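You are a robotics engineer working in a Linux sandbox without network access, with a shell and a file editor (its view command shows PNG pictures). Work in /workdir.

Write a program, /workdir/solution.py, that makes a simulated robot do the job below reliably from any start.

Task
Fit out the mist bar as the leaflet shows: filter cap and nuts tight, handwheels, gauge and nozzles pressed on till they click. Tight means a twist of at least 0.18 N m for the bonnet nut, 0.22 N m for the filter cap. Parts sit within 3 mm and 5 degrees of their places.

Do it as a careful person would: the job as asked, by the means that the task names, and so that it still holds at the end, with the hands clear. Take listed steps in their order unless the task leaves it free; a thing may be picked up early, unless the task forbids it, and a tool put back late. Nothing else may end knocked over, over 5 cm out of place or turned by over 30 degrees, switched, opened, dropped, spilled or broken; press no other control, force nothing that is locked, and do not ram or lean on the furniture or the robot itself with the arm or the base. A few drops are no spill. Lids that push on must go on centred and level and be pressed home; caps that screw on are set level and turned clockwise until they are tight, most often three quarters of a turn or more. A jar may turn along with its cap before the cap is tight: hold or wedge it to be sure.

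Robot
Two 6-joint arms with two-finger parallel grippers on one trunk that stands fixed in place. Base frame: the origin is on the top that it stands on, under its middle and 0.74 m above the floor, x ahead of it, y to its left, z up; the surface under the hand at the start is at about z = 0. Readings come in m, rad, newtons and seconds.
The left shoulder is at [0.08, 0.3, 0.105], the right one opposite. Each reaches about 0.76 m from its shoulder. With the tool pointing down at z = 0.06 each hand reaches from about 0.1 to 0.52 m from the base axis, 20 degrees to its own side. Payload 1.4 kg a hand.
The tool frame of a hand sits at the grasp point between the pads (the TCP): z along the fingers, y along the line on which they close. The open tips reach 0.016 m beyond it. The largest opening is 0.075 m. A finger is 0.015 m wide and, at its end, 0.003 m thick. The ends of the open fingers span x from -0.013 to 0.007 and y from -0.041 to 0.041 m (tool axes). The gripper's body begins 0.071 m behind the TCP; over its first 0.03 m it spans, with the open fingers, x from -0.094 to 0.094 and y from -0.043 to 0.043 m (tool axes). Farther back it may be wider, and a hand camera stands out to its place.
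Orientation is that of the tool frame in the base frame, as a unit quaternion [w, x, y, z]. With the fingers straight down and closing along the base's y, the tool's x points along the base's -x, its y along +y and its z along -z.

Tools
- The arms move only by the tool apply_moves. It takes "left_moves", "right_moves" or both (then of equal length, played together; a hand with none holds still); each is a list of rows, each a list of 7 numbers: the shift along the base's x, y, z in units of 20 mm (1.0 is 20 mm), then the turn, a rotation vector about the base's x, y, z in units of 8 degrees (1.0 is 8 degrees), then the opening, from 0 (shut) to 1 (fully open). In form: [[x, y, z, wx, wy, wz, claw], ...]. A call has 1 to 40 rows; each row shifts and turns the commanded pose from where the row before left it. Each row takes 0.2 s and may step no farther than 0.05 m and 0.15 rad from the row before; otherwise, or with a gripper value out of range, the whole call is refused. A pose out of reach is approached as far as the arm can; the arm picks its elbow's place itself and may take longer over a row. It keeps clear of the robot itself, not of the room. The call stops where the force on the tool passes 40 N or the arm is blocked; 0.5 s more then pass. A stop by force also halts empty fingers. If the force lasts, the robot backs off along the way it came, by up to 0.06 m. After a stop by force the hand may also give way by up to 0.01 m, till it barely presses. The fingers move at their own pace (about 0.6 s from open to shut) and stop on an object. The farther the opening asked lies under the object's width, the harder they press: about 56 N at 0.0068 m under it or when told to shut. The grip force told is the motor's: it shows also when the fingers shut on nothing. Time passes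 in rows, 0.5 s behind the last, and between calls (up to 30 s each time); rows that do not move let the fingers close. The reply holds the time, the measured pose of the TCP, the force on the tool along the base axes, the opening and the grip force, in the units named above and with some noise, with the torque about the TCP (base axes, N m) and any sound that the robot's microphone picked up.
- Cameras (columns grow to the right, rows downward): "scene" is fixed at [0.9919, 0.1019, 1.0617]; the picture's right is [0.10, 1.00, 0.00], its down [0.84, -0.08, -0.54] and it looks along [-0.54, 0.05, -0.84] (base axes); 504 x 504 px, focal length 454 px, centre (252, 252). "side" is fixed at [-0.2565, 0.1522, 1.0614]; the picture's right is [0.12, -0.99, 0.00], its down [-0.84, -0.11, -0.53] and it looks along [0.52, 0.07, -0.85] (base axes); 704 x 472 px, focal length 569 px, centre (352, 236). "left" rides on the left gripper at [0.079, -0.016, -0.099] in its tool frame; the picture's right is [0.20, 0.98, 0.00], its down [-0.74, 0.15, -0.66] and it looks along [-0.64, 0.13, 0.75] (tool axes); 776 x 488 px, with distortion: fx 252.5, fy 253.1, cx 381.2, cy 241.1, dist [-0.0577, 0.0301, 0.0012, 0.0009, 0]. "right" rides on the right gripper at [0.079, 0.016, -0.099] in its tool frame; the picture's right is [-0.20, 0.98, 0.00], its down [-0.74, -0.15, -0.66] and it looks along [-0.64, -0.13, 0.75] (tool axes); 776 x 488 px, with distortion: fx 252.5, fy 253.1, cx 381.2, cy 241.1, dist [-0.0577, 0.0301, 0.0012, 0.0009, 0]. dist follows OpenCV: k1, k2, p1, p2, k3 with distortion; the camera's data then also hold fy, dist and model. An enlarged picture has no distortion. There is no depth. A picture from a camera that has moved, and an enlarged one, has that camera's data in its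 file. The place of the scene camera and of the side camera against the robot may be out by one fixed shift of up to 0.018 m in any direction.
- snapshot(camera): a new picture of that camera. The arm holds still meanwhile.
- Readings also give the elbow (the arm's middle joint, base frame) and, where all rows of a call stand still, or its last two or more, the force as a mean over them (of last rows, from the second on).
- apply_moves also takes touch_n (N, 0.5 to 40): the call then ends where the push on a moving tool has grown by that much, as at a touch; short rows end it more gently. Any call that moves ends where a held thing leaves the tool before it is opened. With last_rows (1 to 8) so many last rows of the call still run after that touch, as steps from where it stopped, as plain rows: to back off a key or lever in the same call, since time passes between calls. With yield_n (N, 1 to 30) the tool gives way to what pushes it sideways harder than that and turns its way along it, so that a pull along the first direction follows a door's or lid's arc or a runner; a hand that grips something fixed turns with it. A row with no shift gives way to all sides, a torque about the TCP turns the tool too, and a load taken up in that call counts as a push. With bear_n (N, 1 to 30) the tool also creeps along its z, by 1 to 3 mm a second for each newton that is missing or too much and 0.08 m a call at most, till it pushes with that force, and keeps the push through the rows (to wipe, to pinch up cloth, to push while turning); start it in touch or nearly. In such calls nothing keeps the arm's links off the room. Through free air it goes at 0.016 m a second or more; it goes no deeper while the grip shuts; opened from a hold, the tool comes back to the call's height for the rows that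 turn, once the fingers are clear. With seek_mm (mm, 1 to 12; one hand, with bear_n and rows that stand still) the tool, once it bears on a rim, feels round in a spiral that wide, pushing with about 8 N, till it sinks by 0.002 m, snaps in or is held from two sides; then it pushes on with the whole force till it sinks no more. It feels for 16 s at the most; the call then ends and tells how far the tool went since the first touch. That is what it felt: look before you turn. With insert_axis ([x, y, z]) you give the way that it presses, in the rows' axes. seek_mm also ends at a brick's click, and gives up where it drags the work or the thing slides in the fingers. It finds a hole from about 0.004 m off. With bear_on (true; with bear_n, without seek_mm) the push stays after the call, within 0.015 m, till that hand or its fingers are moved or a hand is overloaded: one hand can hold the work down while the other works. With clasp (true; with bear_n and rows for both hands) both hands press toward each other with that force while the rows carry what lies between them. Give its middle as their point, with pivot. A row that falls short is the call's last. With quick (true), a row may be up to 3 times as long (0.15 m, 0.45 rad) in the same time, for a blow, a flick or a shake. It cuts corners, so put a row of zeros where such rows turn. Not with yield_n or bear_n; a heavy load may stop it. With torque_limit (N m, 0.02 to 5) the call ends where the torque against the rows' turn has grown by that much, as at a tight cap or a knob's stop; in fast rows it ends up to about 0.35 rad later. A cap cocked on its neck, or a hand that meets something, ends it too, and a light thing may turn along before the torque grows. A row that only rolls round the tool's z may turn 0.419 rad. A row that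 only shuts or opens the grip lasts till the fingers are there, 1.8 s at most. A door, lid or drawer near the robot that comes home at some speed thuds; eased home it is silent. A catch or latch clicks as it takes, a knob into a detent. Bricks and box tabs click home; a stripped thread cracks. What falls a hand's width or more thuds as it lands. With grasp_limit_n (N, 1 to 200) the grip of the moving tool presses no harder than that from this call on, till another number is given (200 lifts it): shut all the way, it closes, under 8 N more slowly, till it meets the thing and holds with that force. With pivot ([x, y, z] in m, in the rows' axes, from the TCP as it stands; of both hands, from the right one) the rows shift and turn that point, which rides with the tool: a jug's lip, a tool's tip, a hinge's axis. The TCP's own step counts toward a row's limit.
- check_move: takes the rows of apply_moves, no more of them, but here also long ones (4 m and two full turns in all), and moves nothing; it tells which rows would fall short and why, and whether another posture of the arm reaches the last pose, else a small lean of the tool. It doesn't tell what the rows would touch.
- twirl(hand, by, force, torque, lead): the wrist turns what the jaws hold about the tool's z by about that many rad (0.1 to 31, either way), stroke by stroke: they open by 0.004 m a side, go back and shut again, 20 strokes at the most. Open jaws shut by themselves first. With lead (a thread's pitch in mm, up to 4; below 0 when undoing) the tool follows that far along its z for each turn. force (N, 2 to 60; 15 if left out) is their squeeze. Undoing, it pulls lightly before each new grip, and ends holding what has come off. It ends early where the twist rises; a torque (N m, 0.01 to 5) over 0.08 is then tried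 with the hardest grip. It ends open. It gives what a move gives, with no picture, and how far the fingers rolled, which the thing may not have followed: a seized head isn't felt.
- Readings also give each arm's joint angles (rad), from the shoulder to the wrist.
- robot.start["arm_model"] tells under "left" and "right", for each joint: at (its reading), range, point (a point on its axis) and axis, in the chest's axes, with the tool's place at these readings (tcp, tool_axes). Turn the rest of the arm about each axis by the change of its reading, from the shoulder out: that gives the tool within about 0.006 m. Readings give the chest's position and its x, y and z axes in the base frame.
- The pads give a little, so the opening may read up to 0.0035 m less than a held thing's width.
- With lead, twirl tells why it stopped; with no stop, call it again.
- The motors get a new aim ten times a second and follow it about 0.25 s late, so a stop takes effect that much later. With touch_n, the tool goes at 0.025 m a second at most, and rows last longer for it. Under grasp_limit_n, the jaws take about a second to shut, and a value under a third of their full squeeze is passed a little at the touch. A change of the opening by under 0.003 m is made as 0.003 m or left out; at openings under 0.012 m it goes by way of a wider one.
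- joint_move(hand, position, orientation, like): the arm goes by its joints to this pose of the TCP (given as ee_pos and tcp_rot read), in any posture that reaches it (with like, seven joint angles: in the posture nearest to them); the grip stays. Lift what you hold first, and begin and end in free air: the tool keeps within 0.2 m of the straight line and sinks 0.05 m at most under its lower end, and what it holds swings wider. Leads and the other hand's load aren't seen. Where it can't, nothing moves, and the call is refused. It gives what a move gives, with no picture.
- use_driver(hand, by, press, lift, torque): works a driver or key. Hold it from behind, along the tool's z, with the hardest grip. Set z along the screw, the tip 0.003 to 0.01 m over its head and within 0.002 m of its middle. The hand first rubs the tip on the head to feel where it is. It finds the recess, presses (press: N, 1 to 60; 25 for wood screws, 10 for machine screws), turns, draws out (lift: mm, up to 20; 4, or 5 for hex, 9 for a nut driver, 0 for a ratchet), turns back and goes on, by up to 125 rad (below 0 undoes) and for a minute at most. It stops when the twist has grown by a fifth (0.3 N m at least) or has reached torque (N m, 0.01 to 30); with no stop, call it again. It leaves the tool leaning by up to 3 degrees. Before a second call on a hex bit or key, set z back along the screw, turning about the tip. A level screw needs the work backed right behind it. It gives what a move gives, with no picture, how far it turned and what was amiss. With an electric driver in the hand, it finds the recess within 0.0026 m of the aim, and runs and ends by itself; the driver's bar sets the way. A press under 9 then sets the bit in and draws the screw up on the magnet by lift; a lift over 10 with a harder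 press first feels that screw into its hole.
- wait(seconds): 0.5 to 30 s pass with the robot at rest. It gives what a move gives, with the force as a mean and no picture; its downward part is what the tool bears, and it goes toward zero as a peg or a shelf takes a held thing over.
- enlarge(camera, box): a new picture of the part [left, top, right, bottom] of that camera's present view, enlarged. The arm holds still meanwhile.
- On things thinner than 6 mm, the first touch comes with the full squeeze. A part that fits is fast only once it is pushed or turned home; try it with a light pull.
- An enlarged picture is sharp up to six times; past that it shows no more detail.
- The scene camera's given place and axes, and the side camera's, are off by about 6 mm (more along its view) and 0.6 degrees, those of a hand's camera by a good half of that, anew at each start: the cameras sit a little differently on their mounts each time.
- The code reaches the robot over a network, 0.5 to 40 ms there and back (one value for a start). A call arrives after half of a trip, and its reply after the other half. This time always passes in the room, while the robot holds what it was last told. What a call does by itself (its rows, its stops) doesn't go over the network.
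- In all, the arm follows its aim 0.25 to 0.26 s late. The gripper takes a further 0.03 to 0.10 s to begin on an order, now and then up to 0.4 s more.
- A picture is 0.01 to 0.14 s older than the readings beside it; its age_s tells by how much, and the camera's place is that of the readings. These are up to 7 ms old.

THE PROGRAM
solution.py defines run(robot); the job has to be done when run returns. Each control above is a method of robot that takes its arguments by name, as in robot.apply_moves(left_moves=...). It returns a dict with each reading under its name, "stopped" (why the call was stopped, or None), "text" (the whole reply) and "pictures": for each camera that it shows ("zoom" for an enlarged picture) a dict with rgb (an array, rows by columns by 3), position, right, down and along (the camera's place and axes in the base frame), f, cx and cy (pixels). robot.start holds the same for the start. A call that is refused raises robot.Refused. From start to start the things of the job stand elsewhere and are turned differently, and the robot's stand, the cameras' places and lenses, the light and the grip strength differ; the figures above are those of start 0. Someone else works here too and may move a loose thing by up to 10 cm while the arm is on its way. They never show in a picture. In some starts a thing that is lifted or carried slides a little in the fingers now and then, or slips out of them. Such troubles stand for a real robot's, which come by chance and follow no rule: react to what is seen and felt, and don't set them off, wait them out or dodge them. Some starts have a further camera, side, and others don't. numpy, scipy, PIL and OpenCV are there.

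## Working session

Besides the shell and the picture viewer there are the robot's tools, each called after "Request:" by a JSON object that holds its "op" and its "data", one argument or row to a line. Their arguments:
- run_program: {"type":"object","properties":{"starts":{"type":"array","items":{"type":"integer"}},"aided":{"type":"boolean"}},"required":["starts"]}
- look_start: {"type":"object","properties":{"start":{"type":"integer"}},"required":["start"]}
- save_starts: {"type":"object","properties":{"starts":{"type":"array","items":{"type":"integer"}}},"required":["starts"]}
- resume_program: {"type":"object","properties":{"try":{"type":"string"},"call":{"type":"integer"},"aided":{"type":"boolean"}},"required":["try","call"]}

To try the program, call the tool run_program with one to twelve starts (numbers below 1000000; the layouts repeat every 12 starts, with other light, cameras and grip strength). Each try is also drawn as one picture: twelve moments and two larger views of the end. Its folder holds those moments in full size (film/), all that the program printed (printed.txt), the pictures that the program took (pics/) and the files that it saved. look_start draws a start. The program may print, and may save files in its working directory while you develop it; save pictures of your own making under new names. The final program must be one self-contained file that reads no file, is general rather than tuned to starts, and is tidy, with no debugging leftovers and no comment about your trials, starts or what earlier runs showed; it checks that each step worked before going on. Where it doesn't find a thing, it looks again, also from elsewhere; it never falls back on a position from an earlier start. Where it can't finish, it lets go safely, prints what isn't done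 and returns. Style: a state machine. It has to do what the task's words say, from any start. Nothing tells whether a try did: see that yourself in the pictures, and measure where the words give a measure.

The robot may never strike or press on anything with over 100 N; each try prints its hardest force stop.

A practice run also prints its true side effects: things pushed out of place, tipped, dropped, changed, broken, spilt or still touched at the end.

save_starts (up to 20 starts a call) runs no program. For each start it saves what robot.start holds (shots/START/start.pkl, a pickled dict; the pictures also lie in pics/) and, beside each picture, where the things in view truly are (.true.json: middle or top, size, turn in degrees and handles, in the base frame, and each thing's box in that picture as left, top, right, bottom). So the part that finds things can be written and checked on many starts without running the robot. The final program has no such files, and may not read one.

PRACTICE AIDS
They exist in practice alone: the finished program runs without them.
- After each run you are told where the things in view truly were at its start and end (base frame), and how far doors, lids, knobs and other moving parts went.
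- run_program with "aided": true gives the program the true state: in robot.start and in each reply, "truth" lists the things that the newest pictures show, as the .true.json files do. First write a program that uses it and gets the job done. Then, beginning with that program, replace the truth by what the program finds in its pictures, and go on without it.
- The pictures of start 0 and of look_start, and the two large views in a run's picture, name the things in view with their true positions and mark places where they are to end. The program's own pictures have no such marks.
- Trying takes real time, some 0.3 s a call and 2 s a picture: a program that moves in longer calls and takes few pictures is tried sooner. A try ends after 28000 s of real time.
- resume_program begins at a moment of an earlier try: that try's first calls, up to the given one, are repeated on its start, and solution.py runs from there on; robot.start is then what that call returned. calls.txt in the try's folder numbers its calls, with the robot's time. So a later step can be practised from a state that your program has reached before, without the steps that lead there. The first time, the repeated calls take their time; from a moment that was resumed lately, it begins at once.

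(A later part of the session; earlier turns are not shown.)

```bash
cd /workdir && sed -n 283,395p src/l_job.py
```

```text
        part = inverse(self.goal()) @ self.move.arm.pose @ self.move.thing.in_tool
        return np.r_[part[:3, 3], part[:2, 2]]

    def tool_for(self, height, like=None):
        """The pose of the tool, near another, that holds the part in line over its goal with its foot so much higher."""
        goal, in_tool = shifted(self.goal(), height * UP), self.move.thing.in_tool
        part = (self.move.arm.pose if like is None else like) @ in_tool
        return frame(turn_onto(part[:3, 2], goal[:3, 2]) @ part[:3, :3], goal[:3, 3]) @ inverse(in_tool)

    def sight(self, seat=None):
        """Measures the held part, and the post of a seat, in one picture. Tells whether the part is there."""
        scene, move = self.scene, self.move
        points = carry(move.arm.pose @ move.thing.in_tool, move.thing.kind.skin.points)
        if seat:
            points = np.r_[points, [carry(self.goal(), (min(seat.entry - 0.035, 0.03) - seat.home) * UP)]]
        view = scene.look(move.arm, points, 0.014, slip=self.slip)
        seen = self.holds() and scene.see_held(view, max(abs(move.pick.skew) / 2, (15 if move.thing.kind is RING else 2) * DEG))
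        if seat and scene.see_seat(view, seat):
            self.slip, self.placed = view.slip, True
        note('sight', self.foot() * 1e3 if seat else '', truth_of(self))  #D
        return seen

    def slid(self):
        """Tells whether the part sits so differently in the fingers that the way to put it has to be chosen anew."""
        thing = self.move.thing
        return norm(carry(thing.in_tool, thing.kind.middle) - carry(thing.planned, thing.kind.middle)) > 4 * MM or (
            angle_between(thing.in_tool[:3, 2], thing.planned[:3, 2]) > 6 * DEG)

    def bring(self):
        """Carries the part to above its goal."""
        scene, move = self.scene, self.move
        arm, seat = move.arm, move.seat
        if self.slid():
            return self.rethink
        self.slip, self.placed, move.parallax = np.eye(4), False, np.zeros(3)
        lift = (move.put.pose - self.goal())[2, 3] + move.put.rise - 3 * MM
        there = self.hover(arm, self.tool_for(lift, move.put.tool(move.grasp)))
        if not self.holds():
            return self.lost
        if not there:
            return self.baulk
        if not seat:
            return self.put_down
        view = scene.look(arm)
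        scene.see_bar(view)
        self.slip = view.slip
        note('bar', 'slip', (self.goal() - scene.bar @ seat.pose)[:3, 3] * 1e3)  #D
        return self.align

    def baulk(self):
        """Counts it against the way in which the hand stands at the goal that the part couldn't be put there."""
        note('BAULK')  #D
        self.move.arm.failures.append((self.move.put.tool(self.move.grasp), 5))
        return self.rethink

    def rethink(self):
        """Chooses anew how the hand is to stand at the goal, for the part as it now sits in the fingers."""
        move = self.move
        arm, seat, thing, room = move.arm, move.seat, move.thing, Room(self.scene, move.arm, slack=0.5)
        bearable = move.put.best[move.grasp] + (24 if thing.kind is RING else 8)
        if seat and norm(self.foot()[:2]) < 0.03 and self.foot()[2] < seat.over - seat.home + 8 * MM:
            arm.go(shifted(arm.pose, (seat.over - seat.home + 0.012 - self.foot()[2]) * UP), 0.01, free=False)
        move.put = seat_station(room, seat) if seat else Station(room, thing.kind, move.put.pose, 0.01)
        move.grasp, thing.planned = 0, thing.in_tool
        note('rethink: cost', move.put.best[0], bearable)  #D
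        return self.bring if move.put.best[0] < bearable and self.may("rethink", 4, move) else self.set_aside

    def set_aside(self):
        """Chooses a place on the table for a held part that can't go to its goal."""
        scene, move = self.scene, self.move
        arm, thing = move.arm, move.thing
        note('SET ASIDE')  #D
        as_held = frame((arm.pose @ thing.in_tool)[:3, :3])
        as_held[2, 3] = MM - carry(as_held, thing.kind.skin.points)[:, 2].min()
        thing.pose = arm.pose @ thing.in_tool
        for rests in (thing.kind.rests, [as_held]) * self.may("set aside", 3, move):
            stations = [Station(Room(scene, arm), thing.kind, pose, 0.01) for pose, _ in free_places(scene, thing, rests, self.chance, 30)]
            if any(np.isfinite(station.best[0]) for station in stations):
                move.put = min(stations, key=lambda station: station.best[0])
                move.seat, move.grasp, thing.planned = None, 0, thing.in_tool
                self.tries[move, "rethink"] = 2
                return self.bring
        return self.leave

    def leave(self):
        """Lowers a part for which there is no good place down to whatever is under it, and lets it go."""
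        arm, thing = self.move.arm, self.move.thing
        note('LEAVE')  #D
        room, path = Room(self.scene, arm), arm.line_to(shifted(arm.pose, -arm.pose[2, 3] * UP))
        free = np.minimum(np.minimum(*room.clear(path, room.tool_balls())), arm.inside(path)) > 0
        arm.follow((np.r_[[arm.joints], path[np.cumprod(free) > 0]], SLOW), free=False)
        thing.pose, self.slip = arm.pose @ thing.in_tool, np.eye(4)
        on_neck = thing.kind is RING and self.move.seat and norm(self.foot()[:2]) < 0.02
        self.let_go()
        return self.inspect_ring if on_neck else self.loosen

    def put_down(self):
        """Sets the part on the table."""
        scene, move = self.scene, self.move
        arm, thing = move.arm, move.thing
        self.sight()
        if not self.holds():
            return self.lost
        if self.slid():
            return self.rethink
        arm.go(self.tool_for(2 * MM + arm.doubt_in_height(self.tool_for(0))), 0.006, rest=3)
        arm.dip(thing.in_tool[:3, 3], (arm.pose @ thing.in_tool - self.goal())[2, 3] + 9 * MM)
        note('put down', (arm.pose @ thing.in_tool - self.goal())[:3, 3] * 1e3)  #D
        thing.pose = shifted(levelled(move.put.pose), (arm.pose @ thing.in_tool - self.goal())[:3, 3] * [1, 1, 0])
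        thing.blur, thing.level = 3 * MM, thing.middle[2]
        scene.loose.append(thing)
        self.let_go()
        if scene.find_again(scene.look(arm, thing.middle, 0.075), thing):
```

```bash
cd /workdir && cat src/i_plan.py src/e_kin.py src/f_room.py
```

```text
# ---------------------------------------------------------------- routes

PARKED = np.array([0, -0.72, 1.85, 1.44, 0, 0])
STAND_GUARD = obstacles_of(Body(STAND[:2], np.eye(4)), 3 * MM) + obstacles_of(Body(STAND[2:], np.eye(4)), 0.014)


def foot_guard(side):
    """The room round an arm's foot that the robot keeps its hands out of."""
    foot = frame(None, shoulder(side) * [1, 1, 0])
    return [Obstacle(foot, (0.031, 0.108, 0.053)), Obstacle(foot, (0.037, 0.101, 0.02), 3 * MM), Obstacle(foot, (0, 0.093), 0.058)]


def arm_guard(side, joints):
    """The room round one arm, and round the stand, that the other arm keeps out of."""
    links = link_poses(side, joints)
    bodies = [Body(PALM + WRIST + fingers(OPEN), links[-1])] + [Body(solids, links[i]) for i, solids in LIMBS]
    return [obstacle for body in bodies for obstacle in obstacles_of(body, 0.03)] + STAND_GUARD + foot_guard(side)


PARKED_GUARDS = {side: arm_guard(side, PARKED) for side in SIDES}


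class Room:
    """What one arm has to keep clear of, and by what share it may cut into the usual margins."""

    def __init__(self, scene, arm, leave_out=(), slack=0.0):
        self.scene, self.arm, self.side, self.slack = scene, arm, arm.side, slack
        other = scene.other(arm)
        self.other_now, self.other_parked = arm_guard(other.side, other.joints), PARKED_GUARDS[other.side]
        self.foot = foot_guard(arm.side)
        bar = scene.bar
        self.things = obstacles_of(Body(BAR, bar)) + obstacles_of(Body(HOSE + WALL, bar), 3 * MM)
        for thing in scene.fitted:
            self.things += [] if thing in leave_out else obstacles_of(Body(thing.solids, bar @ thing.pose))
        for thing in scene.loose:
            self.things += [] if thing in leave_out else obstacles_of(thing, 0.6 * thing.blur + 2 * MM * (thing.kind is LEAFLET))
        if not scene.all_of(LEAFLET):
            self.things += obstacles_of(Body(LEAFLET.solids, bar @ at_mm(40, 150)), 0.04) + obstacles_of(Body(LEAFLET.solids, bar @ at_mm(40, 220)), 0.06)

    def from_robot(self, joints, tool_balls, other):
        """The clearance between the hand and the rest of the robot, which goes by its readings."""
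        joints = joints - self.arm.bias(0)
        links = link_poses(self.side, joints)
        hand = placed(links[-1], tool_balls)
        local = (hand[..., :3] - links[1][..., None, :3, 3]) @ links[1][..., :3, :3]
        local[..., 2] -= np.clip(local[..., 2], 0, 0.26)
        own = (np.linalg.norm(local + [7 * MM, 0, 0], axis=-1) - hand[..., 3] - 0.047).min(-1)
        return np.minimum(own, np.minimum(clearance(hand, self.foot, 0.05), clearance(arm_balls(self.side, joints, tool_balls), other, 0.05)))

    def clear(self, joints, tool_balls):
        """The clearance of each set of joint angles from things, and its height over the table."""
        balls = arm_balls(self.side, joints, tool_balls)
        return (np.minimum(clearance(balls, self.things), self.from_robot(joints, tool_balls, self.other_now) + 8 * MM),
                height_over_table(balls[..., :len(tool_balls), :]) - self.scene.floor)

    def tool_balls(self):
        arm = self.arm
        balls = hand_balls(self.side, max(arm.gap, arm.opening))
        return np.r_[balls, placed(arm.held.in_tool, part_balls(arm.held.kind))] if arm.held else balls

    def route(self, start, goal):
        """Joint angles to pass on a free way between two sets of them, or None."""
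        balls, chance = self.tool_balls(), np.random.default_rng(0)
        ends = np.array([start, goal])
        spare, places = np.minimum(*self.clear(ends, balls)), tool_pose(self.side, ends)[:, :3, 3]

        def free(a, b, widening):
            joints = np.linspace(a, b, 2 + int(np.abs(b - a) @ [40, 40, 35, 20, 15, 10]))
            away = np.linalg.norm(tool_pose(self.side, joints)[:, None, :3, 3] - places, axis=-1)
            needed = np.minimum((spare - 1.5 * MM + widening * np.maximum(away - 0.01, 0)).min(1), 0.022)
            return (np.minimum(*self.clear(joints, balls)) > needed).all()

        def way_out(end, attempt):
            if attempt == 0:
                return self.arm.solve(self.arm.raised(tool_pose(self.side, end), 0.06))[0]
            if attempt < 5:
                return end - [0, 0.12 * attempt, 0, 0, 0, 0]
            return (end + (PARKED - end) * [0, 1, 1, 1, 1, 1] * chance.uniform(0, 0.9)
                    + chance.normal([0, -0.1, -0.15, 0, 0, 0], [0.2, 0.15, 0.3, 0.2, 0.2, 0.3]))

        if free(start, goal, 0.17):
            return [goal]
        exits = [[[start]], [[goal]]]
        for widening, attempt in itertools.product((0.17, 0.08, 0.02), range(40)):
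            for found, others in zip(exits, exits[::-1]):
                stem = found[min(attempt % 2, len(found) - 1)]
                way = stem + [np.clip(way_out(stem[-1], attempt), LOWEST + 0.08, HIGHEST - 0.08)]
                if free(*way[-2:], widening):
                    found.append(way)
                    for other in others[:1] + others[1:][-3:]:
                        if free(way[-1], other[-1], widening):
                            return (way + other[::-1] if found is exits[0] else other + way[::-1])[1:]
        return None

    def permits(self, *legs):
        """Tells whether the arm may follow some legs. Near its own body the robot is asked."""
        return self.from_robot(self.arm.rows_of(legs), self.tool_balls(), self.other_now).min() > 0.03 or self.arm.reaches(*legs)

    def travel(self, goal, onward=(), **options):
        """Takes the arm to joint angles by a free way, if it may go on from there along some legs. Tells whether it got there."""
        legs = [(via, FAST) for via in self.route(self.arm.joints, goal) or ()]
        return bool(legs) and self.permits(*legs, *onward) and self.arm.follow(*legs, **options)

    def outlooks(self, chance, count=400):
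        """Postures, high and clear of everything, from which the hand may look at the table."""
        joints = chance.uniform([-1.7, -0.6, 0.6, 0.6, -0.7, -1.9], [1.7, 1.0, 2.3, 1.45, 0.7, 1.9], (count, 6))
        joints = joints[tool_pose(self.side, joints)[:, 2, 2] < -0.45]
        beside, height = self.clear(joints, self.tool_balls())
        return joints[(beside > 0.028) & (height > 0.025) & (height + self.scene.floor > 0.1)]

    def camera_view(self, joints):
        return View(self.arm.lens, tool_pose(self.side, joints) @ self.arm.camera_in_tool())


# ---------------------------------------------------------------- the arm's build

SIDES = {"left": 1.0, "right": -1.0}
LINKS = np.array([[0.06, 0.3, 0.105], [0.02, 0, 0], [0, 0, 0.264], [-0.06, 0, 0.245], [0, 0, 0.0741], [0, 0, 0]])
AXES = (2, 1, 1, 1, 0, 2)
TCP = np.array([0.044, 0, 0.1661])
MASSES = (None, (1.47, (0, 0, 0.13)), (0.98, (-0.05, 0, 0.12)), (0.47, (0, 0, 0.05)), (0.4, (0, 0, 0)), (0.8, (0.009, 0, 0.066)))
LOWEST = np.array([-2.55, -1.5, 0.42, -1.49, -1.49, -2.0])
HIGHEST = np.array([2.55, 2.0, 3.0, 1.49, 1.49, 2.0])


def turns(axis, angles):
    """Rotations about one of the three axes, for an array of angles."""
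    angles = np.asarray(angles, float)
    rot = np.zeros(angles.shape + (3, 3))
    i, j = (axis + 1) % 3, (axis + 2) % 3
    rot[..., axis, axis] = 1
    rot[..., i, i] = rot[..., j, j] = np.cos(angles)
    rot[..., j, i] = np.sin(angles)
    rot[..., i, j] = -rot[..., j, i]
    return rot


def frames(rots, ats):
    poses = np.zeros(np.broadcast_shapes(np.shape(rots)[:-2], np.shape(ats)[:-1]) + (4, 4))
    poses[..., :3, :3], poses[..., :3, 3], poses[..., 3, 3] = rots, ats, 1
    return poses


def shoulder(side):
    return LINKS[0] * [1, SIDES[side], 1]


def link_poses(side, joints):
    """The poses of the six links and of the tool, for one set of joint angles or many."""
    poses = [frames(turns(2, joints[..., 0]), shoulder(side))]
    for i in range(1, 6):
        poses.append(poses[-1] @ frames(turns(AXES[i], joints[..., i]), LINKS[i]))
    return poses + [poses[-1] @ frame(None, TCP)]


def tool_pose(side, joints):
    return link_poses(side, joints)[-1]


def jacobian(side, joints):
    poses = link_poses(side, joints)
    axes = np.array([pose[:3, axis] for pose, axis in zip(poses, AXES)])
    return np.c_[np.cross(axes, [poses[-1][:3, 3] - pose[:3, 3] for pose in poses[:6]]), axes].T


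def torques_for(side, joints, push):
    """The joint torques that make a push: a force, and its moment about the base's origin."""
    return np.stack([((push[3:] - np.cross(pose[..., :3, 3], push[:3])) * pose[..., :3, axis]).sum(-1)
                     for pose, axis in zip(link_poses(side, joints), AXES)], -1)


def gravity(side, joints):
    """The torque that the arm's own weight puts on each joint."""
    poses, torques, weight, moment = link_poses(side, joints), np.zeros(6), 0.0, np.zeros(3)
    for i in range(5, 0, -1):
        weight, moment = weight + 9.81 * MASSES[i][0], moment + 9.81 * MASSES[i][0] * carry(poses[i], MASSES[i][1])
        torques[i] = np.cross(UP, moment - weight * poses[i][:3, 3]) @ poses[i][:3, AXES[i]]
    return torques


def solve_joints(side, poses):
    """The joint angles for tool poses, and how far beyond the stretched arm those lie."""
    rot = poses[..., :3, :3]
    wrist = poses[..., :3, 3] - rot @ TCP - shoulder(side)
    swing = np.arctan2(wrist[..., 1], wrist[..., 0])
    rest = turns(2, -swing) @ rot
    pitch = np.arctan2(rest[..., 0, 2], rest[..., 2, 2]) % (2 * math.pi)
    out = np.hypot(wrist[..., 0], wrist[..., 1]) - LINKS[1, 0] - LINKS[4, 2] * np.sin(pitch)
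    up = wrist[..., 2] - LINKS[4, 2] * np.cos(pitch)
    upper, fore = LINKS[2, 2], norm(LINKS[3])
    cosine = (out * out + up * up - upper ** 2 - fore ** 2) / (2 * upper * fore)
    bend = np.arccos(np.clip(cosine, -1, 1))
    lift = np.arctan2(out, up) - np.arctan2(fore * np.sin(bend), upper + fore * np.cos(bend))
    elbow = bend + math.atan2(-LINKS[3, 0], LINKS[3, 2])
    joints = np.stack([swing, lift, elbow, pitch - lift - elbow, np.arcsin(np.clip(-rest[..., 1, 2], -1, 1)),
                       np.arctan2(rest[..., 1, 0], rest[..., 1, 1])], -1)
    return joints, np.maximum(np.abs(cosine) - 1, 0)


# ---------------------------------------------------------------- clearance

def balls_along(start, end, radius, last=None):
    """Balls (middle and radius, from mm) that fill a rod or a cone."""
    last = radius if last is None else last
    count = 1 + math.ceil(norm(np.subtract(end, start)) / max(0.55 * (radius + last), 3.5))
    return np.linspace([*start, radius], [*end, last], count) * MM


FINGER_BALLS = np.concatenate([
    balls_along((6.5, 1.5, 14.5), (6.5, 2.5, -5), 1.6, 2.6), balls_along((0, 1.5, 14.5), (-3, 2.5, -5), 1.6, 2.6),
    balls_along((-6.5, 1.5, 14.5), (-23, 2.5, -5), 1.6, 2.6), balls_along((5, 4, -10), (4, 6, -25), 4, 6),
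    balls_along((-25, 4, -10), (-36, 6, -25), 4, 6), balls_along((-10, 4, -10), (-16, 6, -25), 4, 6),
    balls_along((2, 9, -35), (0, 15, -54), 9, 14), balls_along((-44, 8, -36), (-88, 8, -60), 8, 7),
    balls_along((-25, 15, -52), (-60, 15, -56), 14, 12), balls_along((6, 27, -60), (-88, 22, -61), 6)])
PALM_BALLS = np.concatenate([
    *(balls_along((x, -34, -80), (x, 34, -80), 14) for x in (-6, -32, -58, -81)),
    balls_along((-44, 0, -105), (-44, 0, -150), 31), balls_along((-80, 0, -100), (-80, 0, -106), 17)])
CAMERA_BALLS = np.concatenate([balls_along((-5, 4, -119), (72, 15, -112), 7), [[0.086, 0.017, -0.108, 0.016]]])
ARM_BALLS = ((1, balls_along((0, 0, 60), (0, 0, 264), 42)), (2, balls_along((-55, 0, 30), (-60, 0, 245), 36)),
             (3, balls_along((0, 0, 0), (0, 0, 74), 40)))


def hand_balls(side, gap):
    finger = FINGER_BALLS + [0, gap / 2, 0, 0]
    return np.r_[finger, finger * [1, -1, 1, 1], PALM_BALLS, CAMERA_BALLS * [1, -SIDES[side], 1, 1]]


def part_balls(kind):
    """Balls that roughly fill a part."""
    balls = []
    for radius, low, high in kind.solids[0].drums:
        size = np.clip((high - low) / 2, 3 * MM, radius)
        turn = np.arange(10) * math.pi / 5 if radius - size > 1.5 * MM else np.zeros(1)
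        for z in np.linspace(min(low + size, (low + high) / 2), max(high - size, (low + high) / 2), math.ceil((high - low) / size / 1.5)):
            out = (radius - size) * (len(turn) > 1)
            balls += [(out * math.cos(a), out * math.sin(a), z, radius - out) for a in turn]
    return np.array(balls)


def placed(poses, balls):
    """Balls carried to each of the poses."""
    middles = balls[:, :3] @ np.swapaxes(poses[..., :3, :3], -1, -2) + poses[..., None, :3, 3]
    return np.concatenate([middles, np.broadcast_to(balls[:, 3:], middles.shape[:-1] + (1,))], -1)


def arm_balls(side, joints, tool_balls):
    poses = link_poses(side, joints)
    return np.concatenate([placed(poses[-1], tool_balls)] + [placed(poses[i], balls) for i, balls in ARM_BALLS], -2)


class Obstacle:
    """A box (three half sizes) or a drum about its z (radius and half height), with a margin for doubt."""

    def __init__(self, pose, half, margin=0.0):
        self.pose, self.half, self.margin = pose, np.array(half, float), margin
        self.extent = np.abs(pose[:3, :3]) @ self.half[[0, -2, -1]] + margin

    def distance(self, points):
        local = (points - self.pose[:3, 3]) @ self.pose[:3, :3]
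        if len(self.half) == 2:
            local = np.c_[np.hypot(local[:, 0], local[:, 1]), local[:, 2]]
        over = np.abs(local) - self.half
        return np.linalg.norm(np.maximum(over, 0), axis=1) + np.minimum(over.max(1), 0) - self.margin


def obstacles_of(body, margin=0.0):
    found = []
    for solid in body.solids:
        pose = body.pose @ solid.pose
        if isinstance(solid, Hull):
            found.append(Obstacle(pose @ frame(None, solid.middle), np.ptp(solid.corners, axis=0) / 2, margin))
        else:
            found += [Obstacle(pose @ frame(None, (0, 0, (low + high) / 2)), (radius, (high - low) / 2), margin)
                      for radius, low, high in solid.drums]
    return found


def clearance(balls, obstacles, most=0.03):
    """The least distance between each set of balls and the obstacles, up to `most`."""
    flat = balls.reshape(-1, 4)
    least = np.full(len(flat), most)
    low, high = (flat[:, :3] - flat[:, 3:] - most).T.copy(), (flat[:, :3] + flat[:, 3:] + most).T.copy()
    lowest, highest = low.min(1), high.max(1)
    for obstacle in obstacles:
        a, b = obstacle.pose[:3, 3] - obstacle.extent, obstacle.pose[:3, 3] + obstacle.extent
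        if (b < lowest).any() or (a > highest).any():
            continue
        near = np.flatnonzero((low[0] < b[0]) & (high[0] > a[0]) & (low[1] < b[1]) & (high[1] > a[1]) & (low[2] < b[2]))
        if len(near):
            least[near] = np.minimum(least[near], obstacle.distance(flat[near, :3]) - flat[near, 3])
    return least.reshape(balls.shape[:-1]).min(-1)


def height_over_table(balls):
    return (balls[..., 2] - balls[..., 3]).min(-1)
```

```bash
cd /workdir && cat src/j_grasp.py
```

```text
# ---------------------------------------------------------------- grasps

PAD = np.array([(6.5, 15.5), (-6.5, 15.5), (-29.6, -12.6), (6.5, -12.6)]) * MM
CORNER, TIP = np.array([6.5, 0, 15.5]) * MM, np.array([0, 0, 15.5]) * MM
SPINS = np.arange(36) * 10 * DEG
RISE, DEEPEST = 0.035, 0.0125
RING_WALL, RING_MIDDLE, RING_OPENING = 4.6 * MM, 25.4 * MM, 8 * MM


class Grasps:
    """Ways to hold a kind: its pose in the tool, the width and the point at which it is pinched, the tool's tilt against
    its axis, and a cost. Each is made from a tilt, a height on the part, a depth in the fingers and a spin."""

    def __init__(self, found):
        self.in_tool, self.width, self.pinch, self.ways, self.cost = map(np.array, zip(*found))
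        self.tilt = self.ways[:, 0]

    @property
    def endwise(self):
        return abs(self.in_tool[0, 1, 2]) > 0.75

    def only(self, in_tool):
        """The one grasp that the hand has on a part."""
        twin = copy.copy(self)
        twin.in_tool, twin.pinch, twin.ways = in_tool[None], np.zeros((1, 3)), np.zeros((1, 4))
        twin.tilt = np.arccos(-in_tool[2:3, 2].clip(-1, 1))
        return twin

    def tools(self, skew):
        """The tool's pose against the part for each grasp and spin. With a skew the fingers come at a slant, and
        turn the part into line as they close."""
        pinch = frames(np.eye(3), self.pinch)
        slants = frames(turns(0, np.where(self.pinch[:, 1] > 0, -skew, skew)), np.zeros(3))
        return frames(turns(2, SPINS + self.ways[:, 3:]), np.zeros(3)) @ (pinch @ slants @ np.linalg.inv(self.in_tool @ pinch))[:, None]


def by_wall():
    """The ring keeps round when its wall is pinched between the corners of the pads."""
    for tilt, side in itertools.product(np.r_[0:30:10, 30:76:3] * DEG, (1, -1)):
        rot = rot_y(math.pi + tilt)
        centre = CORNER + [0, side * RING_MIDDLE, 0] - rot @ [max(0.012 * (tilt - 45 * DEG), -6.5 * MM), 0, 0.5 * MM]
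        yield frame(rot, centre), RING_WALL, (0, -side * RING_MIDDLE, 3 * MM), (tilt, 0, 0, 0), min((tilt / DEG - 45) ** 2 / 100, 6)


def across():
    """Gripped from outside the ring can't be carried, as it gives, but it can be turned on the neck."""
    for tilt in np.arange(-60, 61, 7.5) * DEG:
        in_tool = frame(rot_y(math.pi + tilt), (-2 * MM, 0, 9 * MM)) @ frame(None, -RING.middle)
        yield in_tool, 2 * RING.radius, RING.middle, (tilt, 0, 0, 0), 0.0


def by_ends():
    """A standing cartridge that is too far off for level fingers is pinched between its top and the underside of its collar."""
    for tilt, slant, spin, side in itertools.product(np.arange(-30, 31, 5) * DEG, np.array([62, 65, 68]) * DEG, (0, 5 * DEG), (1, -1)):
        across, collar = np.array([0, side * math.cos(slant), math.sin(slant)]), np.array([0, -side * 11.3, 25.6]) * MM
        width = (np.array([0, side * 5, 57.5]) * MM - collar) @ across
        pinch = collar + across * width / 2
        in_tool = frame(rot_y(math.pi + tilt) @ rot_x(-side * slant), (0, 0, 0.012)) @ frame(None, -pinch)
        yield in_tool, width, pinch, (tilt, 0, 0, spin), 2 + (tilt / (20 * DEG)) ** 2 + (slant - 62 * DEG) / (4 * DEG)


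def by_side(kind, ways):
    """Grasps across a round stretch; they cost more as the touch gets shorter and nearer to the fingertips."""
    own, edges = obstacles_of(Body(kind.solids, np.eye(4))), np.roll(PAD, -1, 0) - PAD
    for radius, low, high in kind.holds:
        wider = [drum for drum in own if drum.half[0] > radius + 1.5 * MM]
        lines = np.array([[(x, 0, z) for z in np.arange(low + 0.25 * MM, high, 0.5 * MM)] for x in (-2 * MM, 0, 2 * MM)])
        hand = hand_balls("left", 2 * radius)
        for way in ways[(ways[:, 1] > low) & (ways[:, 1] <= high) & (ways[:, 2] <= DEEPEST)]:
            tilt, height, depth, _ = way
            in_tool = frame(rot_y(math.pi + tilt), (0, 0, depth)) @ frame(None, (0, 0, -height))
            x, _, z = carry(in_tool, lines).T[..., None]
            touch = ((z - PAD[:, 1]) * edges[:, 0] > (x - PAD[:, 0]) * edges[:, 1]).all(-1).sum(0).min() * 0.5 * MM
            balls = placed(inverse(in_tool), hand)
            if touch >= min(7 * MM, 0.7 * (high - low)) and clearance(balls, wider) > 2 * MM < clearance(balls[2 * len(FINGER_BALLS):], own):
                cost = 3 * (1 - min(touch / min(0.018, high - low), 1)) + np.interp(depth, (0.008, 0.011, DEEPEST), (0, 0.4, 1.9))
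                yield in_tool, 2 * radius, height * UP, way, cost


@functools.cache
def grasps_of(kind):
    """The usual grasps on a kind."""
    if kind is RING:
        return Grasps(by_wall())
    heights = np.concatenate([np.linspace(low + 2 * MM, high, 3 + int((high - low) / 0.012)) for _, low, high in kind.holds])
    return Grasps(by_side(kind, np.array(list(itertools.product(np.arange(-180, 180, 7.5) * DEG, heights, (0.008, 0.011, DEEPEST), [0])))))


def shortfall(value, least, enough, slack=0.0):
    """A cost of 0 for a value that is enough, rising to 1 at the least, and endless more than some slack beyond that."""
    share = np.maximum(enough - value, 0) / (enough - least)
    return np.where(share > 1 + slack, np.inf, share ** 2)


def levelled(pose):
    """The same pose of a turned part, spun so that its y is level."""
    across = np.cross(UP, pose[:3, 2]) if abs(pose[2, 2]) < 0.95 else np.cross(pose[:3, 2], [1, 0, 0])
    return frame(np.c_[np.cross(unit(across), pose[:3, 2]), unit(across), pose[:3, 2]], pose[:3, 3])


def tool_costs(room, tools, opening, rise, wanted=True, touching=False, closing=0.0, taking=False):
    """What it costs to bring the hand straight down to each of some poses: endless where it can't be done.
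    Where the fingertips are meant to touch, only the rest of the hand has to be clear. A fingertip may stand
    on the table if it lifts off as the fingers close by so much. To take a part, the hand may lean on its way."""
    costs, hand = np.full(tools.shape[:-2], np.inf), hand_balls(room.side, opening)
    short = functools.partial(shortfall, slack=room.slack)
    index = np.nonzero((tools[..., 2, 2] < -0.1) & wanted)
    low, inside = room.arm.solve(tools[index])
    high, above = room.arm.solve(room.arm.raised(tools[index], rise) if taking else frame(None, rise * UP) @ tools[index])
    cost = 3 * short(np.minimum(inside, above + 0.01), 0.03, 0.15)
    for tool, weight in room.arm.failures:
        cost += weight * np.exp(-np.linalg.norm((tools[index] - tool)[:, :3] * [1, 1, 1, 15], axis=(1, 2)) ** 2 / 0.3)
    live = np.flatnonzero(np.isfinite(cost))
    tips = hand[:, 2] > -0.008
    heights = tools[index][live, 2, :3] @ hand[:, :3].T + tools[index][live, 2, 3:] - hand[:, 3]
    lowest = heights[:, tips].min(1) + touching
    cost[live] += 3 * (lowest < 0) + 1.5 * short(lowest + np.abs(tools[index][live, 2, 1]) * np.broadcast_to(closing, costs.shape)[index][live] / 2, 0, 3 * MM)
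    cost[live] += 2 * short(heights[:, ~tips].min(1), 2.5 * MM, 8 * MM)
    for joints in (low, high):
        live = np.flatnonzero(np.isfinite(cost))
        if len(live) and not touching:
            cost[live] += 4 * short(clearance(placed(tool_pose(room.side, joints[live]), hand[tips]), room.things, 6 * MM), 0.5 * MM, 6 * MM)
        live = np.flatnonzero(np.isfinite(cost))
        if len(live):
            cost[live] += 4 * short(clearance(arm_balls(room.side, joints[live], hand[~tips]), room.things, 0.012), 2.5 * MM, 0.012)
    live = np.flatnonzero(np.isfinite(cost))
    if len(live):
        spare = room.from_robot(low[live], hand, room.other_parked)
        cost[live] += 4 * short(spare, -3 * MM, 0.015) + 1.5 * np.maximum(7 - spare / MM, 0)
    costs[index] = cost
    return costs


class Station:
    """A pose of a part at which an arm takes it or lets it go, and the cost of each grasp and spin there."""

    def __init__(self, room, kind, pose, spare, rise=RISE, wanted=None, skew=0.0, grasps=None, taking=False):
        self.arm, self.grasps, self.pose, self.skew = room.arm, grasps or grasps_of(kind), levelled(pose), skew
        if room.arm.held:
            self.grasps = self.grasps.only(room.arm.held.in_tool)
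        self.by_wall = self.grasps.width[0] == RING_WALL
        self.opening = ring_opening(skew) if self.by_wall else OPEN if self.grasps.endwise else min(2 * kind.radius + spare, OPEN)
        self.tools, self.rise, self.taking = self.pose @ self.grasps.tools(skew), rise, taking
        self.closing = (self.opening - self.grasps.width[:len(self.tools), None]) * (abs(pose[2, 2]) < 0.7 and not room.arm.held)
        self.costs = self.costs_at(room, kind, self.pose, self.tools, self.closing, True if wanted is None else wanted[:, None])
        self.costs += 6 * self.tools[..., 2, 1] ** 2

    def costs_at(self, room, kind, pose, tools, closing, wanted=True):
        if (self.skew or self.opening < 2 * kind.radius + 5 * MM) and not self.by_wall:
            room = copy.copy(room)
            room.things = room.things + obstacles_of(Body(kind.solids, pose))
        return tool_costs(room, tools, self.opening, self.rise, wanted, self.by_wall, closing, self.taking)

    @property
    def best(self):
        return self.costs.min(1)

    @property
    def least(self):
        return (self.best + self.grasps.cost).min()

    def tool(self, grasp):
        return self.tools[grasp, np.argmin(self.costs[grasp])]

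    def allows(self, scene, thing, tool, grasp):
        """Tells whether the hand still has room, or nearly, to come down to a pose by a thing."""
        tools = frames(np.eye(3), np.outer([0, 1, 2], MM * UP)) @ tool
        return np.isfinite(self.costs_at(Room(scene, self.arm, [thing], 0.55), thing.kind, thing.pose, tools, self.closing[grasp, 0])).any()


def ring_opening(skew):
    """The opening round the ring's wall. At a slant it is such that the lower finger stands on the rack."""
    return 2 * (0.011 - 2.5 * MM * math.cos(skew)) / math.sin(skew) - 6 * MM if skew else RING_OPENING


def hidden(room, tools, point, radius):
    """How much (0 to 1) other things hide a point from the hand's camera; those within a radius of it don't count."""
    way = (tools @ room.arm.camera_in_tool())[..., :3, 3] - point
    shares = np.minimum(np.arange(radius, 0.14, 0.008) / np.linalg.norm(way[..., :2], axis=-1)[..., None], 1)
    points = point + way[..., None, :] * shares[..., None]
    return np.clip(0.5 - clearance(np.concatenate([points, np.zeros(points.shape[:-1] + (1,))], -1), room.things, 6 * MM) / 0.012, 0, 1)


def sight_costs(room, tools, seat):
    """What it costs that the hand's camera sees the post of a seat from low down or past the held part, or either of them
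    past other things."""
    heights = np.array([min(seat.entry, 0.06) - 5 * MM, seat.entry + 5 * MM + seat.kind.middle[2]]) - seat.home
    post, part = carry(room.scene.bar @ seat.pose, np.outer(heights, UP))
    way = (tools @ room.arm.camera_in_tool())[..., :3, 3] - post
    slope = np.interp(np.arctan2(way[..., 2], np.linalg.norm(way[..., :2], axis=-1)) / DEG, (20, 45, 66, 78), (4, 0, 0, 8))
    return 4 * hidden(room, tools, post, 0.036) + 5 * hidden(room, tools, part, 0.036) + slope * (seat.kind is not RING)


def seat_station(room, seat, wanted=None):
    """The station at a seat. There the elbow should be bent, and the tool should stand steeply, see well, and for a thread
    have room to turn clockwise."""
    lowest = seat.entry + 2 * MM if seat.kind is RING else seat.home
    pose = shifted(room.scene.bar @ seat.pose, (lowest - seat.home) * UP)
    station = Station(room, seat.kind, pose, 0.012 if seat.fixing == "screw" else 0.008, seat.over - lowest + 0.012, wanted)
    station.costs += 2.5 * station.grasps.tilt[:, None] ** 2
    if seat.fixing == "screw":
        ahead = np.cumprod([np.roll(station.costs < 9, step, 1) for step in range(13)], 0)
        station.costs = station.costs + 5 * shortfall((ahead.sum(0) - 1) * SPINS[1], 25 * DEG, 120 * DEG)
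    live = np.isfinite(station.costs)
    if live.any():
        entering = frame(None, (seat.entry + 5 * MM - lowest) * UP) @ station.tools[live]
        station.costs[live] += sight_costs(room, entering, seat) + np.interp(room.arm.solve(entering)[0][:, 2], (0.45, 0.7, 0.9), (5, 1.5, 0))
    if live.any() and seat.fixing == "press":
        joints = room.arm.solve(station.tools[live])[0]
        strained = joints + torques_for(room.side, joints, pushing(pose[:3, 3], 24)) / STIFFNESS
        station.costs[live] += 30 * np.maximum(0.03 - room.arm.inside(strained), 0)
        station.costs += 24 * np.maximum(np.abs(station.grasps.tilt[:, None]) - 45 * DEG, 0)
    return station


class Move:
    """A part, and the grasp with which one arm takes it from one station to another (a seat, or a place on the table)."""

    def __init__(self, thing, pick, put, seat=None):
        self.thing, self.arm, self.pick, self.put, self.seat = thing, pick.arm, pick, put, seat
        costs = pick.best + put.best + pick.grasps.cost
        self.grasp, self.parallax = np.argmin(costs), np.zeros(3)
        self.cost = costs[self.grasp] + 3 * (thing.sightings == 0)


def pick_option(room, thing, slant=None, grasps=None):
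    """A station at which a part lies: the usual one, or one where the fingers open less widely or come at a slant."""
    kind, skew = thing.kind, slant or 0.0
    spare = 0.013 if slant is None else 0.01 + 0.04 * abs(skew) if skew else 0.006 - 2 * (kind.radius - kind.holds[:, 0].max())
    station = Station(room, kind, thing.pose, spare, skew=skew, grasps=grasps, taking=True)
    station.costs += 0 if slant is None else 3 + abs(skew) / ((24 if thing.lying else 12) * DEG) if skew else 2
    live = np.isfinite(station.costs)
    if live.any():
        station.costs[live] += 5 * hidden(room, room.arm.raised(station.tools[live], RISE), thing.middle, 0.02)
    return station


def most_skew(thing):
    """How far the closing fingers can be relied on to turn a part into line."""
    return (28 if thing.kind.height < 3 * thing.kind.radius else 60 if thing.lying else 15) * DEG


def refined(room, thing, station):
    """A station that is bred from another, which may be short of room, by varying its best grasp ever more finely."""
    chance, loose = np.random.default_rng(0), Room(room.scene, room.arm, [thing], 2.0)
    for spread in np.geomspace(1.5, 0.2, 16):
        way = station.grasps.ways[np.argmin(station.best + station.grasps.cost)]
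        ways = np.r_[[way], way + spread * chance.normal(0, [5 * DEG, 3 * MM, 1.5 * MM, 4 * DEG], (50, 4))]
        slant = np.clip(station.skew + spread * chance.normal(0, 5 * DEG), -most_skew(thing), most_skew(thing)) if station.skew else 0.0
        station = min(station, pick_option(loose, thing, slant, Grasps(by_side(thing.kind, ways))), key=lambda option: option.least)
    return pick_option(Room(room.scene, room.arm, [thing], 0.4), thing, station.skew, station.grasps)


def pick_station(scene, arm, thing):
    """The station at which a part is taken best. The harder it is to get at, the more ways are tried."""
    room, kind = Room(scene, arm, [thing]), thing.kind
    options = [pick_option(room, thing)]
    if (options[0].best < 1).mean() < 0.2 and kind is not RING:
        options.append(pick_option(room, thing, 0.0))
    best = min(options, key=lambda station: -np.exp(-station.best / 2).sum())
    if best.least < 7 or norm(thing.middle - shoulder(arm.side)) > 0.82:
        return best
    if kind is RING:
        return min(best, pick_option(room, thing, 45 * DEG), key=lambda station: station.least)
    if kind is CARTRIDGE and not thing.lying:
        best = min(best, pick_option(Room(scene, arm, [thing], 0.4), thing, grasps=Grasps(by_ends())), key=lambda station: station.least)
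    loose, slants = Room(scene, arm, [thing], 2.0), np.arange(12 * DEG, most_skew(thing) + DEG, 12 * DEG)
    for group in ([0.0], slants, -slants):
        start = min((pick_option(loose, thing, slant) for slant in group), key=lambda station: station.least)
        if start.least < 2 * best.least:
            best = min(best, refined(room, thing, start), key=lambda station: station.least)
    return best


def free_places(scene, thing, rests, chance, count):
    """Poses in which a part could be laid on a clear, well seen bit of the table, the handiest first."""
    cells = carry(scene.bar, CELLS[(scene.unseen < 0.3) & (from_edge(CELLS) > 0.15)]) * [1, 1, 0]
    taken = Room(scene, scene.arms[0], [thing]).things + PARKED_GUARDS["left"] + PARKED_GUARDS["right"]
    taken += [obstacles_of(Body(EASEL, leaflet.pose), 0.03)[0] for leaflet in scene.all_of(LEAFLET)]
    space = clearance(np.c_[cells + [0, 0, 0.015], np.zeros(len(cells))][:, None], taken, 0.1) - thing.kind.reach
    out = np.array([np.linalg.norm(cells[:, :2] - shoulder(side)[:2], axis=1) for side in SIDES])
    handy = (space > 0.02) & (np.abs(out - 0.39).min(0) < 0.13) & (out.min(0) > 0.2) & (cells[:, 0] > 0.12)
    costs = 3 * shortfall(space, 0, 0.06) + 3 * np.linalg.norm(cells - thing.middle, axis=1) + chance.uniform(0, 1.5, len(cells))
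    for index in itertools.islice(itertools.cycle(np.flatnonzero(handy)[np.argsort(costs[handy])][:count]), count):
        rest = rests[chance.integers(len(rests))]
        yield frame(rot_z(chance.uniform(-math.pi, math.pi)), cells[index]) @ frame(None, -carry(rest, thing.kind.middle) * [1, 1, 0]) @ rest, costs[index] / 2


def handy_rests(thing):
    """The ways in which a part is laid down on its way: upright, or on its side if it is long or isn't upright yet."""
    kind = thing.kind
    return [rest for rest in kind.rests if rest[2, 2] > 0.9 or rest[2, 2] > -0.5 and (thing.pose[2, 2] < 0.7 or kind.height > 5 * kind.radius)]


def picks_of(scene, things):
    """The things and the stations at which they can be taken, the easiest first."""
    picks = [(thing, pick_station(scene, arm, thing)) for thing in things for arm in scene.arms]
    return sorted(((thing, pick) for thing, pick in picks if np.isfinite(pick.best).any()), key=lambda pair: pair[1].least)


def relays(scene, thing, pick, puts, chance, later):
    """Moves to places on the table, each with the cost of going on from there, in a later scene, to one of some stations."""
    for pose, cost in free_places(scene, thing, handy_rests(thing), chance, 48):
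        move = Move(thing, pick, Station(Room(scene, pick.arm, [thing]), thing.kind, pose, 0.012, wanted=np.isfinite(pick.best), grasps=pick.grasps))
        if np.isfinite(move.cost):
            laid = Thing(thing.kind, pose, 1)
            onward = [Move(laid, Station(Room(later, put.arm, [thing]), thing.kind, pose, 0.013, wanted=np.isfinite(put.best)), put) for put in puts]
            move.cost += cost + 3 + min([next_move.cost for next_move in onward] + [30])
            yield move


def cheapest(moves, enough=11):
    """The first of some moves that is cheap enough, or else the cheapest that can be made."""
    best = None
    for move in moves:
        best = move if move.cost < (best.cost if best else np.inf) else best
        if move.cost < enough:
            break
    return best


def plan_move(scene, seat, chance):
    """The best move that brings a part to a seat, or to a place from which that can be done."""
    on_it = [thing for thing in scene.all_of(seat.kind) if norm((thing.middle - (scene.bar @ seat.pose)[:3, 3])[:2]) < 0.03]
    puts = [seat_station(Room(scene, arm, on_it), seat) for arm in scene.arms]
    puts = [put for put in puts if np.isfinite(put.best).any()]
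    picks = picks_of(scene, on_it or scene.all_of(seat.kind)) if puts else []
    direct = [Move(thing, pick, put, seat) for thing, pick in picks for put in puts if put.arm is pick.arm and put.grasps is pick.grasps]
    return cheapest(itertools.chain(sorted(direct, key=lambda move: move.cost),
                                    *(relays(scene, thing, pick, puts, chance, scene) for thing, pick in picks[:2])))


def levelling(bar, ring):
    """The motion that turns a cocked ring level, or nearly, just under the rim, with its low side drawn up against the neck."""
    lean, rim = ring.pose[:3, 2] * [1, 1, 0], carry(bar @ NECK.pose, (NECK.entry - NECK.home - 3.5 * MM) * UP)
    turn = rot_vec(np.cross(lean, UP) * min(1, 21 * DEG / (norm(lean) + 1e-9)))
    return frame(turn, rim - 2.5 * MM * lean / max(norm(lean), 0.25)) @ frame(None, -ring.middle)


def plan_levelling(scene, seat):
    """A move that seats a ring which has stayed on the rim, or None."""
    moves = []
    for ring, arm in itertools.product(scene.all_of(RING), scene.arms):
        if seat is NECK and norm(ring.middle - carry(scene.bar @ seat.pose, 0.02 * UP)) < 0.025:
            room = Room(scene, arm, [ring])
            station = Station(room, RING, ring.pose, 0.012, grasps=Grasps(across()))
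            level = levelling(scene.bar, ring) @ station.tools
            station.costs += 150 * station.tools[..., 2, 1] ** 2 + tool_costs(room, level, station.opening, RISE)
            station.costs += sight_costs(room, frame(None, RISE * UP) @ station.tools, seat) + 3 * (station.tools[..., 2, 2] + 0.9) ** 2
            moves.append(Move(ring, station, station, seat))
    return cheapest(moves, 0)


def effort(scene, thing):
    """What the easiest grasp on a thing costs."""
    return min((pick.least for _, pick in picks_of(scene, [thing])), default=np.inf)


def plan_relay(scene, thing, chance, later):
    """The best move that lays a part down in a handier place."""
    seat = next(seat for seats in STEPS for seat in seats if seat.kind is thing.kind)
    puts = [seat_station(Room(later, arm), seat) for arm in scene.arms]
    return cheapest(move for _, pick in picks_of(scene, [thing]) for move in relays(scene, thing, pick, puts, chance, later))


def without_parts(scene):
    bare = copy.copy(scene)
    bare.loose = [thing for thing in scene.loose if thing.kind in FIXTURES]
    return bare


def plan_rescue(scene, thing, chance):
    """A move that takes a part out from where the parts on the bar would later hem it in, or None if there is no need."""
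    step, own = next((index, seat) for index, seats in enumerate(STEPS) for seat in seats if seat.kind is thing.kind)
    later = without_parts(scene)
    later.fitted = [Thing(seat.kind, seat.pose) for seats in STEPS[:step + 1] for seat in seats if seat is not own]
    then = effort(later, thing)
    return None if then < 6 or then <= effort(scene, thing) + 1.2 else plan_relay(scene, thing, chance, later)


def plan_clearing(scene, kind, chance):
    """A move that takes another part out of the way of the hand that would grasp one of a kind, or None."""
    for thing, pick in picks_of(without_parts(scene), scene.all_of(kind)):
        hand = placed(pick.tool(np.argmin(pick.best + pick.grasps.cost)), hand_balls(pick.arm.side, pick.opening))
        for other in scene.loose:
            if other.kind in PARTS and other is not thing and clearance(hand, obstacles_of(other)) < 8 * MM:
                if move := plan_relay(scene, other, chance, scene):
                    return move
    return None
```

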